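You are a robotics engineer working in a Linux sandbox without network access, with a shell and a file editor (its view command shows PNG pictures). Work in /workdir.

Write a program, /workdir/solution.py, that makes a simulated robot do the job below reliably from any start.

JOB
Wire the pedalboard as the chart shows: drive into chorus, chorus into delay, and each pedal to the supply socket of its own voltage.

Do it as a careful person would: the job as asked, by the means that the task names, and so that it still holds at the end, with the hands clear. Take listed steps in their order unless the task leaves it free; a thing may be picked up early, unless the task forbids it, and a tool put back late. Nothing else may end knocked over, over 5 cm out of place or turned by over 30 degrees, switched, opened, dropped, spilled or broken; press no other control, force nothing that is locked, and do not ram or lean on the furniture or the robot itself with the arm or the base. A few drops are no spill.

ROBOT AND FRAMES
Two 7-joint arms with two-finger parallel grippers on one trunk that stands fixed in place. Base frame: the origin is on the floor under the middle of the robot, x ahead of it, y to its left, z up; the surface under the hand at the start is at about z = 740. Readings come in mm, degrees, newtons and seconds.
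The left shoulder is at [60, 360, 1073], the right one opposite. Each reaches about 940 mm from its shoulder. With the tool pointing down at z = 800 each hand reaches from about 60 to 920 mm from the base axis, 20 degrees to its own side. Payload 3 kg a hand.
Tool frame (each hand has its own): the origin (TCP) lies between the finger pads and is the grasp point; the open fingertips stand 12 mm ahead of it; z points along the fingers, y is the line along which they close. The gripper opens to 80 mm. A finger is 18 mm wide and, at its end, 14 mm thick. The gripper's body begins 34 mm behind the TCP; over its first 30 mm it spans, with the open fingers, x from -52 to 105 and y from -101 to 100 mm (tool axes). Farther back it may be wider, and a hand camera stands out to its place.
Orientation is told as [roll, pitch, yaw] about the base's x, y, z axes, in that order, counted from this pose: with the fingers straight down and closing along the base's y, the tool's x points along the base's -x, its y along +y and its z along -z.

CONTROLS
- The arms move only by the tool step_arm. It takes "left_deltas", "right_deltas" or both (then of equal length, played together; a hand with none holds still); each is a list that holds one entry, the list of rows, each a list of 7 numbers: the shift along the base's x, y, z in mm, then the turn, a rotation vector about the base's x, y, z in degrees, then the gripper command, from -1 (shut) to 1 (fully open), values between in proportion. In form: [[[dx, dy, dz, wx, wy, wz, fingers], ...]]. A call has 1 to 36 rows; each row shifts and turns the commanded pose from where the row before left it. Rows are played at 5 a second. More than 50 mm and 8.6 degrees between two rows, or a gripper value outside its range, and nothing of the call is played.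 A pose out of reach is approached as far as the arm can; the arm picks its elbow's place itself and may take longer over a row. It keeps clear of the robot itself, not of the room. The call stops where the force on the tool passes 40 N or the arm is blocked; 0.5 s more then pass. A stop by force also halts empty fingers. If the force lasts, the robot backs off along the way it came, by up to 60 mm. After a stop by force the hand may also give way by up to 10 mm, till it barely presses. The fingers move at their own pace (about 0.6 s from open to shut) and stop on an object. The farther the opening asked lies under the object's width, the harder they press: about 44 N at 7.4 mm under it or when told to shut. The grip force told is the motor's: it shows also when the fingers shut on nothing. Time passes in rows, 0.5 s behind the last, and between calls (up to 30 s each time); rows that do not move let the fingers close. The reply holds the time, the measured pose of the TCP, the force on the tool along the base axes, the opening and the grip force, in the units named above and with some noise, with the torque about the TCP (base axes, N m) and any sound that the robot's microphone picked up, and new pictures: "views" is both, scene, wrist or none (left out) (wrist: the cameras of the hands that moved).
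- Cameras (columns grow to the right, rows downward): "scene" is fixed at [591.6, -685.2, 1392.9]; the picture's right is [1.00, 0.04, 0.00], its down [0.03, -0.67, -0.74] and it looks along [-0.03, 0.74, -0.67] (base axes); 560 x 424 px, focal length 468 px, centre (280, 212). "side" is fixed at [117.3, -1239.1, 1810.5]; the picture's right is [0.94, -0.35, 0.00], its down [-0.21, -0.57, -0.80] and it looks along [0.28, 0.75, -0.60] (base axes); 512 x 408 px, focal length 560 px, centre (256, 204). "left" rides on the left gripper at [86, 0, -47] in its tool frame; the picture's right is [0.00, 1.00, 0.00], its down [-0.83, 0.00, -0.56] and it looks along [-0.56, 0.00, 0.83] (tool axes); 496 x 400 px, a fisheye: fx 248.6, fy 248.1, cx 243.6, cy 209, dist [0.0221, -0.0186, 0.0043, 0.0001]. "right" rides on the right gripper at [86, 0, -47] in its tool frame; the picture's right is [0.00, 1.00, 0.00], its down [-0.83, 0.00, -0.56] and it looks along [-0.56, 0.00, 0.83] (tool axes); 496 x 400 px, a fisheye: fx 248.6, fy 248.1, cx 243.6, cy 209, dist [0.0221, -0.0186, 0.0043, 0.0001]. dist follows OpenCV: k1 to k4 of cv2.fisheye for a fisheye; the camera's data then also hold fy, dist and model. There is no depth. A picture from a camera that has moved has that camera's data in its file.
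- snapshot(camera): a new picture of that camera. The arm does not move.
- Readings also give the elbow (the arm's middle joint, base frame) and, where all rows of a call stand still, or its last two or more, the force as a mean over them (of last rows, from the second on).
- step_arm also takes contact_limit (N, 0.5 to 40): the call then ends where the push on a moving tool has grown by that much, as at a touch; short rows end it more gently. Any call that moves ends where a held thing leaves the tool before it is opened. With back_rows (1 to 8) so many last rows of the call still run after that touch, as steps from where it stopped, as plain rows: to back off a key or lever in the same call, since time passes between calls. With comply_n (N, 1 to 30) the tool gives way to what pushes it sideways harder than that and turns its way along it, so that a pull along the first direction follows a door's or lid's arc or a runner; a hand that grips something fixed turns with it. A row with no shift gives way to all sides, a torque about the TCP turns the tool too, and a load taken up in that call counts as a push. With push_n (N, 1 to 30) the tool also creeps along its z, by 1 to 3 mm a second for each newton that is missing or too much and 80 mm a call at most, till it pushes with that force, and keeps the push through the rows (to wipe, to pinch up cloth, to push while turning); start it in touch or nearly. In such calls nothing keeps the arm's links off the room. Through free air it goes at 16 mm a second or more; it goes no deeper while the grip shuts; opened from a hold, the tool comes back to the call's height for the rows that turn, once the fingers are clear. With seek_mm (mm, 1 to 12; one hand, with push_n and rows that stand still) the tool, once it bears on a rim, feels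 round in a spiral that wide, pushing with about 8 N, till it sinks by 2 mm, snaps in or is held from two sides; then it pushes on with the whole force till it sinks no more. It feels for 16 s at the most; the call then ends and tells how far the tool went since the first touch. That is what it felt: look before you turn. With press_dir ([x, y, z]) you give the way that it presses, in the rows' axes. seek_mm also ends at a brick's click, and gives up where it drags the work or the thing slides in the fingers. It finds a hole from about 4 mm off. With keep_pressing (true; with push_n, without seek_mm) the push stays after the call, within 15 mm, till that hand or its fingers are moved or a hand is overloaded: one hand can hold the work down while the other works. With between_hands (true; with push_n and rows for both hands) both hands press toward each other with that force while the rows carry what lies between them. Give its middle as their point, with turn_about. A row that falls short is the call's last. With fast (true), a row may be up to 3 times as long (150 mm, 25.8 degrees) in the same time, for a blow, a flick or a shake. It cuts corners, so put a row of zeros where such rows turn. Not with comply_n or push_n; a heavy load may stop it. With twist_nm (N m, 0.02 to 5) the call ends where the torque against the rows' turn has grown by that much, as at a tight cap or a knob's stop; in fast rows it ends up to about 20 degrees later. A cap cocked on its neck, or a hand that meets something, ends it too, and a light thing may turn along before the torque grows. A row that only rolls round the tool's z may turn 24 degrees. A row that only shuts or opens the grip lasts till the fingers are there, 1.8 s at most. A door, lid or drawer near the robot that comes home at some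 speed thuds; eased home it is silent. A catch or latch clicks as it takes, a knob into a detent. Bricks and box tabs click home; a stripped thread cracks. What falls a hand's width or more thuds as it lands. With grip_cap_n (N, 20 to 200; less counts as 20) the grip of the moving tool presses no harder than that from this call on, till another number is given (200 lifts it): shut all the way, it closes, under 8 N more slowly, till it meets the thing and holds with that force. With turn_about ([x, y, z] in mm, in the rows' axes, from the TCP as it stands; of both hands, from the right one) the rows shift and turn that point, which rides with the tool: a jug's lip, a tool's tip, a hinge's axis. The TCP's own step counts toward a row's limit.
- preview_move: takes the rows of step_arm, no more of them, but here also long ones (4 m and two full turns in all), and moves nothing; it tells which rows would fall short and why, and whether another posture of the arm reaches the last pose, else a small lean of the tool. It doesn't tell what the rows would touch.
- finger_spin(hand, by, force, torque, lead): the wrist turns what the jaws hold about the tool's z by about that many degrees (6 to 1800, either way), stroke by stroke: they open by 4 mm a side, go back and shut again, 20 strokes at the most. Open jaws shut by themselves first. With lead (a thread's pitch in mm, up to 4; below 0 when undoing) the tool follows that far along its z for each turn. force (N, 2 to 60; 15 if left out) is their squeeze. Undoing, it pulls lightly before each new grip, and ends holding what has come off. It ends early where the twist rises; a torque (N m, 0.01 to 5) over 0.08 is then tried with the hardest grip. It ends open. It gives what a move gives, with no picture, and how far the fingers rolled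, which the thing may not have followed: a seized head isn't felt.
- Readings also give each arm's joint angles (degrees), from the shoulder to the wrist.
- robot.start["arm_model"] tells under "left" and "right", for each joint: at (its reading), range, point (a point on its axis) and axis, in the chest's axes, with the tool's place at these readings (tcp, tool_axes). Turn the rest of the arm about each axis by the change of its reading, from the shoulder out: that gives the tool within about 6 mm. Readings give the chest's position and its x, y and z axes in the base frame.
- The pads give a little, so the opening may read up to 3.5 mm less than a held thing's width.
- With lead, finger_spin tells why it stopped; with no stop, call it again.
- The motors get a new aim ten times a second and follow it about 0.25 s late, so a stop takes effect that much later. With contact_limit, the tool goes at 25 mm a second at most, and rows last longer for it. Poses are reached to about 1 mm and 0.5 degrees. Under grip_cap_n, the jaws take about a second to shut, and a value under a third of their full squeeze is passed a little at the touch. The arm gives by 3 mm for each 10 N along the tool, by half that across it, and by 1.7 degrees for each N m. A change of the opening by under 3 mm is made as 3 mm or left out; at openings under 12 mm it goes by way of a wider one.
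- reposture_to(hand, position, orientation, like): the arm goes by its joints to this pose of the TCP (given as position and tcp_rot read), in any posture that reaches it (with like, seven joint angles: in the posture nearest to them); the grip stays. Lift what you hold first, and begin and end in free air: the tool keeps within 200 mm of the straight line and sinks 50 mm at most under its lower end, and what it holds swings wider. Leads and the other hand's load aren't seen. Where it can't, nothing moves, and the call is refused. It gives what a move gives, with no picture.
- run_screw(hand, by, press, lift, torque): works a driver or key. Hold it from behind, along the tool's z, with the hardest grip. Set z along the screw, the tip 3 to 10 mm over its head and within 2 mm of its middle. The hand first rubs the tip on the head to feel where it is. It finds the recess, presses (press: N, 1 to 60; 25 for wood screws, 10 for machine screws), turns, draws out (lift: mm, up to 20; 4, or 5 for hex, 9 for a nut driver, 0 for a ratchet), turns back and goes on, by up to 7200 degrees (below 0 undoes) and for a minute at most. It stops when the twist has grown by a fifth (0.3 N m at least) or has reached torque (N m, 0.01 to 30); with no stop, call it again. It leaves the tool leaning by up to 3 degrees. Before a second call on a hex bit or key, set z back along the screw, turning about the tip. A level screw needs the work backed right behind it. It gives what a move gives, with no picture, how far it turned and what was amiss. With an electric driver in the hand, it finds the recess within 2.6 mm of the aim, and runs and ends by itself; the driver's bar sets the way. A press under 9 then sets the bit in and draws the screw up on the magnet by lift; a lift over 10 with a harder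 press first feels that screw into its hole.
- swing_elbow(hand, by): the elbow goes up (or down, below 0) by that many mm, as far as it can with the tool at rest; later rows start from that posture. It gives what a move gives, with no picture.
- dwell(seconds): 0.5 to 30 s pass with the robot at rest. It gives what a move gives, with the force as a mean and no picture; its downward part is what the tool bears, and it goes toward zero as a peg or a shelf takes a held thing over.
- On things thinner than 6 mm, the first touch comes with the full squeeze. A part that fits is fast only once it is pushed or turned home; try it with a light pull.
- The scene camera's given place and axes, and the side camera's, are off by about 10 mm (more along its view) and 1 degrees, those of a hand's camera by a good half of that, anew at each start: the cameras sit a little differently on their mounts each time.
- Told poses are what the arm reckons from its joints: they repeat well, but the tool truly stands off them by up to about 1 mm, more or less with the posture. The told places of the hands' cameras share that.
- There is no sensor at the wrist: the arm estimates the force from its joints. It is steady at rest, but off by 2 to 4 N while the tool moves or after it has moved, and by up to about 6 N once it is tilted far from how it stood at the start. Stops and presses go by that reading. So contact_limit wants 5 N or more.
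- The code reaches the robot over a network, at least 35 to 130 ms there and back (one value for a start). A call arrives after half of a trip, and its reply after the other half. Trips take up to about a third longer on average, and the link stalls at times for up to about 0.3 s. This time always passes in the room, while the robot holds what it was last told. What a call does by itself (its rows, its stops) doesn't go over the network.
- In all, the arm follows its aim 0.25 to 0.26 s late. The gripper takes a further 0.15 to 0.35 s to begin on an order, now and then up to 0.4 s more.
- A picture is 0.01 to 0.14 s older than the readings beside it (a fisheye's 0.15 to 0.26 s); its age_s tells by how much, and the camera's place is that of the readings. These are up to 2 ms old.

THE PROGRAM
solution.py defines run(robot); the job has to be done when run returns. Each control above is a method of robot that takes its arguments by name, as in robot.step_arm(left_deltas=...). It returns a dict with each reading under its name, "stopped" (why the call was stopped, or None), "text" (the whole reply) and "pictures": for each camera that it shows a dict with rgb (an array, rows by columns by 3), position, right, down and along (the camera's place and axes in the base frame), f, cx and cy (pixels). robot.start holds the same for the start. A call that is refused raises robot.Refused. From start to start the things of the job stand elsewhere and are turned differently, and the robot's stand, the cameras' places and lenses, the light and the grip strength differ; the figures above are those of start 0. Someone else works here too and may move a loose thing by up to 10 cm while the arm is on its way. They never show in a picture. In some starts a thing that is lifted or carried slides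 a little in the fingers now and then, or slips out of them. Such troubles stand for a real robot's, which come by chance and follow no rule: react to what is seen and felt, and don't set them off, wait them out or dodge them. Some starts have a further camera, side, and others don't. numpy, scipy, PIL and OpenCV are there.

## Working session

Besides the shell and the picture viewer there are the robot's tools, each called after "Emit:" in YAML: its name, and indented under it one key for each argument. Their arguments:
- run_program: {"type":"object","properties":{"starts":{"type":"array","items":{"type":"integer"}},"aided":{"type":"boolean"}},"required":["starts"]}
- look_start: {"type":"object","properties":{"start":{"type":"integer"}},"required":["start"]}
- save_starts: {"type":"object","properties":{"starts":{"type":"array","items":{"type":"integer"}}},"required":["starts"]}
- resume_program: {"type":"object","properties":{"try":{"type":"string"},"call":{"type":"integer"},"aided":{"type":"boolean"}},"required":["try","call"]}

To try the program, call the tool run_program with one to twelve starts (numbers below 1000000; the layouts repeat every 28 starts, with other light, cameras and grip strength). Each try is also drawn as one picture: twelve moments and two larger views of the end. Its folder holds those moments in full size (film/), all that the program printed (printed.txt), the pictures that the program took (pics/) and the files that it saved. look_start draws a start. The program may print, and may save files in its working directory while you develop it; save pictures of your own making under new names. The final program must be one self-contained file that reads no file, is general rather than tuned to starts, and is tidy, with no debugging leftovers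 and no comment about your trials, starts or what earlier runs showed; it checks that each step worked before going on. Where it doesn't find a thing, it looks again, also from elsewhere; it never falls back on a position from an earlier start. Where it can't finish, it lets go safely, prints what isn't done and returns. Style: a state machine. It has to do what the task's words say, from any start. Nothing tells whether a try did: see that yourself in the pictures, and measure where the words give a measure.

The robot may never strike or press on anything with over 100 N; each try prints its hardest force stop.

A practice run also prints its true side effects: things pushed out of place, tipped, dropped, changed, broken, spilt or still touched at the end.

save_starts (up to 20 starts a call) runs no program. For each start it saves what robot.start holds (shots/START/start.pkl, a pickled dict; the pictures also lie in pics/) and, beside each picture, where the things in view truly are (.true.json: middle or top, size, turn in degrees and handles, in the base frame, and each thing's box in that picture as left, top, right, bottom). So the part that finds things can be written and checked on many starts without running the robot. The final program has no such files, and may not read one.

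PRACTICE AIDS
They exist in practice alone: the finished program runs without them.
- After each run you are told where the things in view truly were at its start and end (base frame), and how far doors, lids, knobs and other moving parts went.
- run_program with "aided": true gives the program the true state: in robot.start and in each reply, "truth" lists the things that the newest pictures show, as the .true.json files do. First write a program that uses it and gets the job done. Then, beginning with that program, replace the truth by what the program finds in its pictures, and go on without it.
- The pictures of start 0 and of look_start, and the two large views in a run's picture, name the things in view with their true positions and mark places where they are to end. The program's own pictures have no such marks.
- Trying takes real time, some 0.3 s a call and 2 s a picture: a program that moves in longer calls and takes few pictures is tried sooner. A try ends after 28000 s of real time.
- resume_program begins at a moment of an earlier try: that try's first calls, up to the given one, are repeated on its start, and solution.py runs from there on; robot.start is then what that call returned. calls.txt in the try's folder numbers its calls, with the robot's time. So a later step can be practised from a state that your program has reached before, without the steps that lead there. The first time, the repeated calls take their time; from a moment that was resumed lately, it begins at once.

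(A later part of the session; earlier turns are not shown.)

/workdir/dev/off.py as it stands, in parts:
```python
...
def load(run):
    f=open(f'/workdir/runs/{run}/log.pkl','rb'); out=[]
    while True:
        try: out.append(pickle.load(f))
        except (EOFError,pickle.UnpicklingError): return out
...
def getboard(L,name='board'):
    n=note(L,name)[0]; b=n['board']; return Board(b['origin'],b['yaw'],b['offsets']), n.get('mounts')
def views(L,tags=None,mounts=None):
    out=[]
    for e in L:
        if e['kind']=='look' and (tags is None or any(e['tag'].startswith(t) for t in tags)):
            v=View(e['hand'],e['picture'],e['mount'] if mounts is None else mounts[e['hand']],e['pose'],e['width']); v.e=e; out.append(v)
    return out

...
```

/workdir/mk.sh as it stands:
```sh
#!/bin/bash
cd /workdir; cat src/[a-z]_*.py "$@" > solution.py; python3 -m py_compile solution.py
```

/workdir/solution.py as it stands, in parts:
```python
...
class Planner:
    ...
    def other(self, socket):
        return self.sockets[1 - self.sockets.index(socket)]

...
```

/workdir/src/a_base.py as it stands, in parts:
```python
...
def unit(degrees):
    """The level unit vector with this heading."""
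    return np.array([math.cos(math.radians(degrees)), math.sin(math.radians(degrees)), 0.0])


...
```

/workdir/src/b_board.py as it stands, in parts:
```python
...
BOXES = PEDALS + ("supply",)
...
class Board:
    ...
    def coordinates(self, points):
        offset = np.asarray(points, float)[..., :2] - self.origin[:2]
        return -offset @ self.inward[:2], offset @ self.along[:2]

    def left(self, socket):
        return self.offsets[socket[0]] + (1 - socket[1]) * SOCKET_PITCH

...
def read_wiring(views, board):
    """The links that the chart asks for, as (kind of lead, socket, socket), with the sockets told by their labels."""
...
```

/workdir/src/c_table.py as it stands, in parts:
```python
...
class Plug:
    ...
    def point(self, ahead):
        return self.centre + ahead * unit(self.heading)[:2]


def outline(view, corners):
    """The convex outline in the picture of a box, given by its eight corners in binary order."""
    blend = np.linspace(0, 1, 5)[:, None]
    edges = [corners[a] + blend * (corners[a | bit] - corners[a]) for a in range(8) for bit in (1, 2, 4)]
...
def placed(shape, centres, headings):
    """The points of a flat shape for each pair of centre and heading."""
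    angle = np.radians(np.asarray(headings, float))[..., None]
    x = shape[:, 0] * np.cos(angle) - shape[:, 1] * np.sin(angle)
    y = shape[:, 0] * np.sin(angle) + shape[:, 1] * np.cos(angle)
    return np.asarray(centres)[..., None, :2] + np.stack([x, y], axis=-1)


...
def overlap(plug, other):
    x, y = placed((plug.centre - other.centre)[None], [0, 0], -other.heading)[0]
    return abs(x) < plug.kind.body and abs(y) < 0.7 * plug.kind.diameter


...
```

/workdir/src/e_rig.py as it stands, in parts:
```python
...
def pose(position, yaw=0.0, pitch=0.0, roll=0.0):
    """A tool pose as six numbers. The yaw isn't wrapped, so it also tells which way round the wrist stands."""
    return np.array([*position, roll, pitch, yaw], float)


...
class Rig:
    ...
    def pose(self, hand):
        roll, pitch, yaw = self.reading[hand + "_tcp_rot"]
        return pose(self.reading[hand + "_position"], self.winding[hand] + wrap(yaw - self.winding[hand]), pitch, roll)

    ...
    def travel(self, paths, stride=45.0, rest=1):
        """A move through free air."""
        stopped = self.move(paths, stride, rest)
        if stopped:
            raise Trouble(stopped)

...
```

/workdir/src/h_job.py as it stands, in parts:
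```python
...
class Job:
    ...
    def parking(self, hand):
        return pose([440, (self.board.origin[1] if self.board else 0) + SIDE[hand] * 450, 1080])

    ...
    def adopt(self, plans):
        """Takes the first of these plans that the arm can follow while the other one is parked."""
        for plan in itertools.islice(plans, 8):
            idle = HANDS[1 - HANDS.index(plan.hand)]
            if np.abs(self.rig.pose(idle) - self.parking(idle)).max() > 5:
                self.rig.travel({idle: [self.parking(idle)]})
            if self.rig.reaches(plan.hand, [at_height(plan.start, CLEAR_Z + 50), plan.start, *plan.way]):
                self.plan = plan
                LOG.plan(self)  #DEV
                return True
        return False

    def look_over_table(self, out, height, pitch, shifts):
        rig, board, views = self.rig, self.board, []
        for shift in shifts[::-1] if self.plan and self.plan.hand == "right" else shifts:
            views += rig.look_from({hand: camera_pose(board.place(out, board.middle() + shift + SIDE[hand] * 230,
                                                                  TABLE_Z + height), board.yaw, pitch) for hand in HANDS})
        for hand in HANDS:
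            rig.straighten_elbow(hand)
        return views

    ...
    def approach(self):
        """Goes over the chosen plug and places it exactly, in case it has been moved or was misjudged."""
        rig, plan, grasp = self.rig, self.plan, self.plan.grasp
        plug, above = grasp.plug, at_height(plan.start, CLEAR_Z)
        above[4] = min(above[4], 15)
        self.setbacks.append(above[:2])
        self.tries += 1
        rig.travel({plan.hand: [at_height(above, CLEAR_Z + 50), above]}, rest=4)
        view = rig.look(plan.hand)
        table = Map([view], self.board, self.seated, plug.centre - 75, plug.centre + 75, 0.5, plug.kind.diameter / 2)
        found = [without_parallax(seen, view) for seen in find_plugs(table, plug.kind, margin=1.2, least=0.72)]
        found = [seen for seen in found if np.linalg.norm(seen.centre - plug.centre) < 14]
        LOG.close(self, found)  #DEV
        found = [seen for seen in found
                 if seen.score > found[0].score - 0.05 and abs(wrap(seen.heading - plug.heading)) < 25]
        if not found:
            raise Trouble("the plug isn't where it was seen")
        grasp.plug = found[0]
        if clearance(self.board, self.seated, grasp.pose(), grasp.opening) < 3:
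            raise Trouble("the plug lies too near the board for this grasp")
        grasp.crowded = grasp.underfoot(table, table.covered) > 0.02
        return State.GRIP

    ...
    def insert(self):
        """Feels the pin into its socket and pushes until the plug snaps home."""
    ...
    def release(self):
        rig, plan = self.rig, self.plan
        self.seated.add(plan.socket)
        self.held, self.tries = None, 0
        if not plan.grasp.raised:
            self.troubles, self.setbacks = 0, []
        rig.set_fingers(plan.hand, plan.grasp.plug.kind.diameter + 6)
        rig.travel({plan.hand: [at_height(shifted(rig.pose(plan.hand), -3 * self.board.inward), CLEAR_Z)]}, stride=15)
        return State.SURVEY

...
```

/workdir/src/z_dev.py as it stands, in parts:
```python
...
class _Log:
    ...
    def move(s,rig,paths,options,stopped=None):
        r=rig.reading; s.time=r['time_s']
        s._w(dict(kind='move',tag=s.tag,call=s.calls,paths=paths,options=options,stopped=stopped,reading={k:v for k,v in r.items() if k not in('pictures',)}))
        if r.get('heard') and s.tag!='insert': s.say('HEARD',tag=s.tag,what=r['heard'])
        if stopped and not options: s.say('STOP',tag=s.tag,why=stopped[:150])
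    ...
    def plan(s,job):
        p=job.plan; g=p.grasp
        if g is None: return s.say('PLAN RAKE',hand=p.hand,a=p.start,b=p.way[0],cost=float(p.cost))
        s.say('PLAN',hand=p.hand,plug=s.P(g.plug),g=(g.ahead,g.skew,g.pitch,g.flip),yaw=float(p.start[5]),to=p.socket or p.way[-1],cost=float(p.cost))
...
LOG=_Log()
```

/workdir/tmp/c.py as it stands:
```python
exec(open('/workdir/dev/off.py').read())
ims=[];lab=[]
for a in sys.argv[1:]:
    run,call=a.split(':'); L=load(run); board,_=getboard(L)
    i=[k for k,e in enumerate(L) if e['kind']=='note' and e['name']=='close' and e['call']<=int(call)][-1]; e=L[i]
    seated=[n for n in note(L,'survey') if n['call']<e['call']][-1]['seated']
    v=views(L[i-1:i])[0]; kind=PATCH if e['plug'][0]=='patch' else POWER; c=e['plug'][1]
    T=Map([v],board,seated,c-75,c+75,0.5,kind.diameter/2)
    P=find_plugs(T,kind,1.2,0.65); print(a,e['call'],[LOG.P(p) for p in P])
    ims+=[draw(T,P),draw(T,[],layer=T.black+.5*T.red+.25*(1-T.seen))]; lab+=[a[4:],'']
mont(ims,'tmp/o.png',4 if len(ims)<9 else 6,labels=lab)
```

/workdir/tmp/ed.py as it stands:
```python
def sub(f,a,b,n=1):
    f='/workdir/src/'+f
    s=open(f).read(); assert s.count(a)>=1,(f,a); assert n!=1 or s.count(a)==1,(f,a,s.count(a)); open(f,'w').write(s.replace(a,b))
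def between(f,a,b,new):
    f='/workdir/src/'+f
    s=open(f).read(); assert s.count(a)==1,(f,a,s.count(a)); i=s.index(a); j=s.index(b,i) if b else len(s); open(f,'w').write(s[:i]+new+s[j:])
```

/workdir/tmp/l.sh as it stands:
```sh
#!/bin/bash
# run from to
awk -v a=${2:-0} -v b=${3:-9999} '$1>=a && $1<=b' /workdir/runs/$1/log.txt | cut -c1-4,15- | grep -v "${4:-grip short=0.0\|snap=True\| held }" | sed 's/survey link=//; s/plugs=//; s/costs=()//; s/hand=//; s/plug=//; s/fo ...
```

```bash
cd /workdir; bash tmp/l.sh 029_start49 258 300; echo; bash tmp/l.sh 029_start63 40 150; echo;  bash tmp/l.sh 029_start36 40 100; grep -h "HEARD\|STOP\|repost\|preview" runs/029_*/log.txt | cut -c1-170
```

```text
258 PLAN right 535,283@69:0.96 g=(-4 0 -10 0) yaw=69.4 to=(supply 1) cost=4.4
260 close (535,287@71:0.99)
269 seek off=[-1.7 1.4 -5.8 -0.8 1.7 -1. ] snap=False w=9.9
272 push off=[ 2.6 1.1 -0.9 -0.1 19.6 0.1] snap=False w=9.9
275 seek off=[-1.1 1.2 -1.2 -0.1 0.4 -0.7] snap=False w=9.9
278 push off=[ 1.1 1.1 -1.9 -0.1 1.8 0. ] snap=False w=9.9
279 !! the power plug didn't go home
291 power n=6 (526,-241@1:0.91 329,63@91:0.82) exp=[ 525.5 -239. ]
293 PLAN right 526,-241@1:0.91 g=(-4 0 0 0) yaw=0.7 to=(supply 1) cost=4.7
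295 close (527,-240@0:0.98)

 40 PLAN RAKE left a=[661.5 162.3 755.4 0. -20. -0. ] b=[519. 126.8 755.4 0. -20. -0. ] cost=4.4
 40 patch n=4 (652,216@95:0.96 671,-15@-88:0.88) exp=None
 43 rake short=0 w=0
 52 patch n=4 (627,-23@99:0.99 668,-252@-81:0.96 525,185@82:0.97 643,12@-19:0.96) exp=None
 54 PLAN left 525,185@82:0.97 g=(-4 12 0 0) yaw=93.6 to=(drive 2) cost=24.5
 56 close (525,184@81:0.97)
 60 !! the fingers shut to 22.9 mm, which isn't the plug
 68 patch n=4 (627,-23@99:0.99 668,-251@-81:0.96 527,188@83:0.97 642,12@-20:0.96) exp=[524.3 180.7]
 70 PLAN right 668,-251@-81:0.96 g=(13 0 15 0) yaw=-81 to=[ 510.7 -341. 753.9 0. 15. -81. ] cost=34.1
 72 close (667,-253@-80:0.99)
 88 patch n=4 (567,-119@51:1.00 507,-331@-82:0.99 643,12@-19:0.97 527,187@83:0.96) exp=[ 510.7 -341. ]
 90 PLAN left 567,-119@51:1.00 g=(-4 0 0 0) yaw=51.4 to=(drive 2) cost=5.5
 92 close (566,-117@50:0.95)
102 seek off=[-15.1 0.2 -0. 0. 0.3 -0.8] snap=False w=12.7
113 patch n=3 (437,145@-170:0.99) costs=(-33.3 20.8 23.4) exp=[433.1 128.9]
115 PLAN left 437,145@-170:0.99 g=(-4 0 0 0) yaw=-170 to=(chorus 0) cost=2.4
117 close (439,146@-170:0.96)
134 repost left a=(29.6 15.4 -30.9 115.7 8 69.4 -5.9) b=(4.7 13.2 -4.7 116.1 1.4 68.7 -1)
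134 patch n=2 (527,188@84:0.98 643,12@-20:0.96) exp=[433.1 128.9]
136 PLAN right 527,188@84:0.98 g=(-4 12 0 0) yaw=96.1 to=(chorus 2) cost=29.2
138 close (527,186@83:0.97)
142 !! the fingers shut to 22.9 mm, which isn't the plug

 42 rake short=0 w=0
 50 patch n=4 (558,-169@-99:0.98 689,11@35:0.98 706,340@78:0.98 659,112@-103:0.98) exp=None
 52 PLAN left 706,340@78:0.98 g=(-4 0 0 0) yaw=78.2 to=(drive 2) cost=2.4
 54 close (705,340@78:0.98)
 72 patch n=3 (489,137@-168:1.00) costs=(-38.8 18.6 47.5) exp=[483.7 126.8]
 74 PLAN left 489,137@-168:1.00 g=(-4 0 0 0) yaw=-168.4 to=(chorus 0) cost=2.4
 76 close (490,137@-168:0.96)
 93 patch n=2 (558,-169@-101:0.99 689,11@35:0.99) exp=[483.7 126.8]
 95 PLAN left 558,-169@-101:0.99 g=(-4 12 0 0) yaw=-89.3 to=(chorus 2) cost=25.1
 97 close (557,-169@-103:0.98)
229  421  880 HEARD tag=unplug what=pop
125  221  545 repost hand=right a=(21.7 15.6 -30.5 115.4 5.3 69.0 -11.7) b=(-1.4 13.7 -5.9 115.4 -1.3 68.8 -6.6)
189  377  831 repost hand=right a=(5.6 13.9 -13.5 115.5 0.8 68.7 -8.3) b=(1.5 13.7 -9.2 115.5 -0.3 68.7 -7.5)
210  420  899 STOP tag=survey why=stopped in row 10 (left hand): the arm was blocked; the commanded pose is now the measured one
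217  430  916 STOP tag=survey why=stopped in row 10 (left hand): the arm was blocked; the commanded pose is now the measured one
 81  134  389 repost hand=left a=(34.2 16.1 -35.8 115.9 9.2 69.7 -6.8) b=(5.1 13.3 -5.1 115.9 1.1 69.3 -0.7)
153  291  705 repost hand=left a=(7.0 0.8 -13.2 134.0 -2.6 70.2 -4.9) b=(7.0 0.8 -13.2 134.0 -2.6 70.2 -4.9)
173  332  787 repost hand=left a=(36.3 16.3 -37.9 116.1 9.4 69.5 -6.7) b=(7.2 13.2 -7.0 116.1 1.0 69.0 -0.4)
 81  124  357 repost hand=left a=(30.6 15.7 -32.1 115.5 8.2 69.8 -5.8) b=(4.4 13.4 -4.3 115.7 1.1 69.1 -0.5)
167  306  713 repost hand=left a=(34.4 16.0 -36.0 116.0 9.3 69.4 -6.8) b=(4.6 13.1 -4.6 116.3 1.0 68.5 -0.6)
 81  133  364 repost hand=left a=(18.6 25.4 -31.1 102.5 9.5 73.7 -16.1) b=(-8.0 22.4 -0.9 102.2 -2.5 73.5 -7.9)
126  215  522 repost hand=right a=(31.4 15.3 -30.3 115.7 8.3 69.5 -3.1) b=(8.8 13.5 -6.5 115.8 2.0 69.0 1.6)
197  358  780 repost hand=left a=(31.1 15.5 -32.4 115.9 8.2 69.3 -5.8) b=(5.0 13.2 -4.8 116.2 1.0 68.5 -0.3)
194  348  746 repost hand=right a=(27.7 15.4 -31.7 115.9 7.2 69.0 -8.0) b=(2.5 13.1 -5.1 116.2 0.2 68.4 -2.8)
134  233  544 repost hand=left a=(29.6 15.4 -30.9 115.7 8.0 69.4 -5.9) b=(4.7 13.2 -4.7 116.1 1.4 68.7 -1.0)
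256  491 1049 repost hand=left a=(31.1 15.4 -32.5 116.0 8.2 69.3 -6.0) b=(4.6 13.2 -4.4 116.0 1.0 68.9 -0.5)
172  318  765 repost hand=right a=(27.4 15.3 -31.2 116.0 7.1 69.3 -8.0) b=(-8.5 13.2 6.5 116.1 -2.3 69.0 -1.0)
235  444  975 HEARD tag=unplug what=pop
166  310  692 repost hand=left a=(23.3 24.7 -31.1 103.3 10.7 73.6 -12.1) b=(-3.5 21.6 -1.0 103.6 -0.9 72.8 -4.1)
```

```bash
cd /workdir; bash tmp/l.sh 029_start63 143 200; for r in $(grep -l "tag=unplug" runs/029_*/log.txt); do r=$(basename $(dirname $r)); echo == $r; bash tmp/l.sh $r 205 262; done; python3 tmp/c.py 029_start63:56 029_start63:138 029_start36:97
```

```text
151 patch n=2 (644,-3@-30:0.97 530,188@93:0.97) exp=[526.4 182.7]
153 PLAN left 644,-3@-30:0.97 g=(6 25 -20 0) yaw=-4.8 to=[434.8 -28.6 754.4 0. -20. -4.8] cost=36.9
155 close (644,-3@-29:0.96 638,-0@153:0.76)
172 patch n=2 (406,-70@-37:0.99 467,98@16:0.99) exp=[434.8 -28.6]
174 PLAN left 406,-70@-37:0.99 g=(-4 0 0 0) yaw=-36.8 to=(chorus 2) cost=4.3
176 close (407,-70@-36:0.96)
194 patch n=1 (441,38@-166:0.99) costs=(-10.9 45) exp=[433.1 10.7]
196 PLAN left 441,38@-166:0.99 g=(-4 12 0 0) yaw=-154 to=(delay 0) cost=12.1
198 close (443,39@-166:0.96 448,40@12:0.77)
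== 029_start19
210 power n=6 (394,-126@-114:0.75) costs=(-9.3 18.1 18.5) exp=[ 369.9 -175.9]
216 power n=5 (381,-148@-114:0.96) costs=(-32.6 3.3 18.5) exp=[ 369.9 -175.9]
222 power n=6 (381,-148@-114:0.96) costs=(-28.7 7.6 22.3) exp=[ 369.9 -175.9]
224 PLAN left 715,133@-0:1.00 g=(-4 0 0 0) yaw=-0 to=(chorus 1) cost=7.8
229 HEARD tag=unplug what=pop
242 power n=4 (396,-135@-110:0.69) costs=(-3.7 19.1 19.6) exp=[ 369.9 -175.9]
248 power n=3 (386,-146@-118:0.96) costs=(-17.5 6.9 19) exp=[ 369.9 -175.9]
250 PLAN right 386,-146@-118:0.96 g=(-4 0 10 180) yaw=62.3 to=(supply 2) cost=43.7
252 close (386,-147@-118:0.95)
== 029_start68
205 PLAN right 312,34@127:0.67 g=(-4 0 0 0) yaw=126.6 to=(chorus 1) cost=27.9
207 close ()
207 !! the plug isn't where it was seen
216 power n=8 (309,36@132:0.71) costs=(0.6 16.3 26.2) exp=[319.8 59. ]
222 power n=9 (291,51@132:0.78) costs=(-7.7 16 25.9) exp=[319.8 59. ]
228 power n=8 (291,51@132:0.78) costs=(-0.3 23.3 33.3) exp=[319.8 59. ]
230 PLAN right 665,-250@-0:1.00 g=(-4 0 0 0) yaw=-0 to=(supply 2) cost=0
235 HEARD tag=unplug what=pop
248 power n=9 (405,74@99:0.90) costs=(-14.3 30.7 31.8) exp=[394.4 103.4]
250 PLAN right 405,74@99:0.90 g=(-4 -12 0 0) yaw=87.4 to=(chorus 1) cost=21.1
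252 close (406,73@99:0.99)
029_start63:56 56 ['526,187@81:0.97']
029_start63:138 138 ['527,189@83:0.97']
029_start36:97 97 ['557,-172@-103:0.98']
```

View /workdir/tmp/o.png

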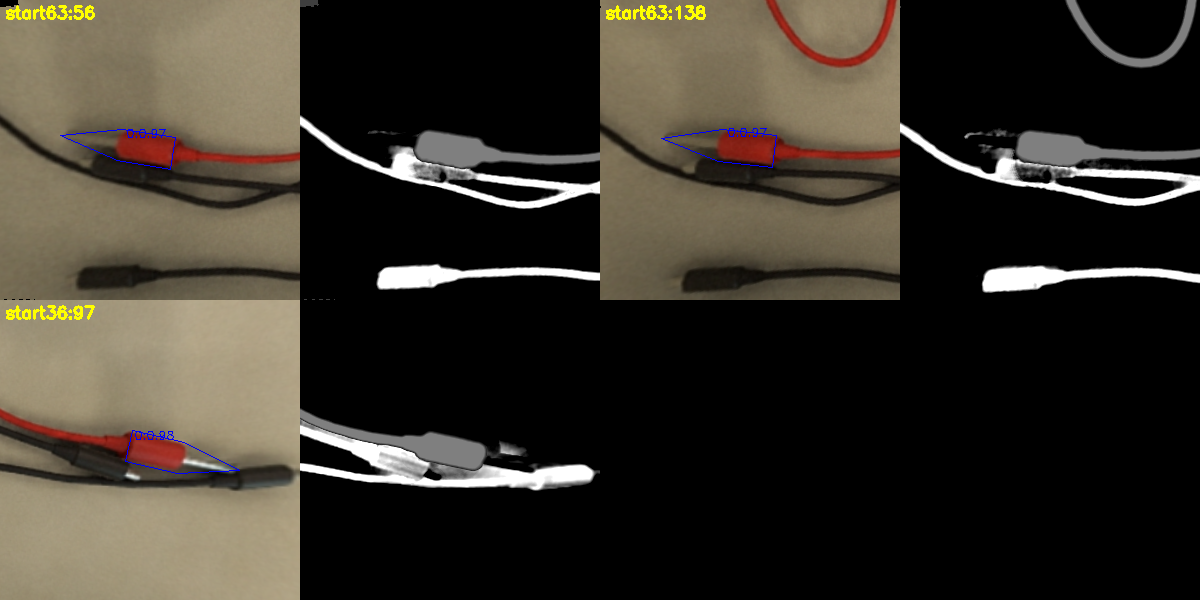

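```bash
cd /workdir; python3 - <<'E'
import sys; sys.path.insert(0,'tmp')
from ed import *
sub('h_job.py',"return pose([440, ","return pose([510, ")
sub('h_job.py',"self.rig.travel({idle: [self.parking(idle)]})","self.rig.move({idle: [self.parking(idle)]}, stride=35)")
sub('h_job.py',"""        rig, board, views = self.rig, self.board, []
""","""        rig, board, views = self.rig, self.board, []
        if self.expected is not None:
            out = max(out, min(board.coordinates(self.expected)[0] - 120, 260))
""")
sub('h_job.py',"found = [seen for seen in found if np.linalg.norm(seen.centre - plug.centre) < 14]","found = [seen for seen in found if np.linalg.norm(plug.offset(seen.centre) / [30, 13]) < 1]")
sub('c_table.py',"""        return self.centre + ahead * unit(self.heading)[:2]
""","""        return self.centre + ahead * unit(self.heading)[:2]

    def offset(self, point):
        \"\"\"How far a point lies ahead of the body's middle, and to its left.\"\"\"
        return placed((point - self.centre)[None], [0, 0], -self.heading)[0]
""")
sub('c_table.py',"x, y = placed((plug.centre - other.centre)[None], [0, 0], -other.heading)[0]","x, y = other.offset(plug.centre)")
sub('h_job.py',"self.held, self.tries = None, 0","self.held, self.tries, self.expected = None, 0, plan.landing")
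E
./mk.sh; python3 - <<'E'
exec(open('/workdir/dev/off.py').read())
ims=[];lab=[]
for s in (19,20,49,22,23,25,26,27,63,68,69,36):
    L=load(f'029_start{s}'); b,m=getboard(L); V=views(L,['find_board'],m)
    W=read_wiring(V,b); labels,fits,br=LOG.labels
    ims.append(cv2.cvtColor((np.hstack([labels[box,k] for box in BOXES for k in range(3)])*255).astype(np.uint8),cv2.COLOR_GRAY2BGR)); lab.append('')
    tot=sorted(fits[range(3),o].sum() for o in itertools.permutations(range(3)))
    print(s,[(a[0][:2]+str(a[1]),c[0][:2]+str(c[1])) for _,a,c in W],'%.2f'%(tot[-1]-tot[-2]),br)
cv2.imwrite('/workdir/tmp/o.png',np.vstack(ims))
E
```

```text
19 [('dr2', 'ch0'), ('ch2', 'de0'), ('dr1', 'su0'), ('ch1', 'su2'), ('de1', 'su1')] 0.16 [35, 62, 35, 61, 31, 60]
20 [('dr2', 'ch0'), ('ch2', 'de0'), ('dr1', 'su0'), ('ch1', 'su2'), ('de1', 'su1')] 0.14 [35, 62, 35, 63, 32, 59]
49 [('dr2', 'ch0'), ('ch2', 'de0'), ('dr1', 'su0'), ('ch1', 'su2'), ('de1', 'su1')] 0.17 [34, 62, 34, 62, 32, 60]
22 [('dr2', 'ch0'), ('ch2', 'de0'), ('dr1', 'su0'), ('ch1', 'su2'), ('de1', 'su1')] 0.17 [35, 63, 34, 62, 31, 59]
23 [('dr2', 'ch0'), ('ch2', 'de0'), ('dr1', 'su0'), ('ch1', 'su2'), ('de1', 'su1')] 0.16 [35, 63, 35, 60, 31, 60]
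25 [('dr2', 'ch0'), ('ch2', 'de0'), ('dr1', 'su0'), ('ch1', 'su2'), ('de1', 'su1')] 0.12 [36, 64, 37, 62, 34, 59]
26 [('dr2', 'ch0'), ('ch2', 'de0'), ('dr1', 'su0'), ('ch1', 'su2'), ('de1', 'su1')] 0.17 [32, 61, 33, 62, 31, 58]
27 [('dr2', 'ch0'), ('ch2', 'de0'), ('dr1', 'su0'), ('ch1', 'su2'), ('de1', 'su1')] 0.16 [33, 64, 34, 64, 33, 61]
63 [('dr2', 'ch0'), ('ch2', 'de0'), ('dr1', 'su0'), ('ch1', 'su2'), ('de1', 'su1')] 0.15 [35, 62, 37, 61, 32, 59]
68 [('dr2', 'ch0'), ('ch2', 'de0'), ('dr1', 'su0'), ('ch1', 'su2'), ('de1', 'su1')] 0.16 [33, 62, 33, 63, 31, 57]
69 [('dr2', 'ch0'), ('ch2', 'de0'), ('dr1', 'su0'), ('ch1', 'su2'), ('de1', 'su1')] 0.15 [33, 62, 34, 63, 33, 61]
36 [('dr2', 'ch0'), ('ch2', 'de0'), ('dr1', 'su0'), ('ch1', 'su2'), ('de1', 'su1')] 0.15 [33, 61, 33, 61, 32, 58]
```

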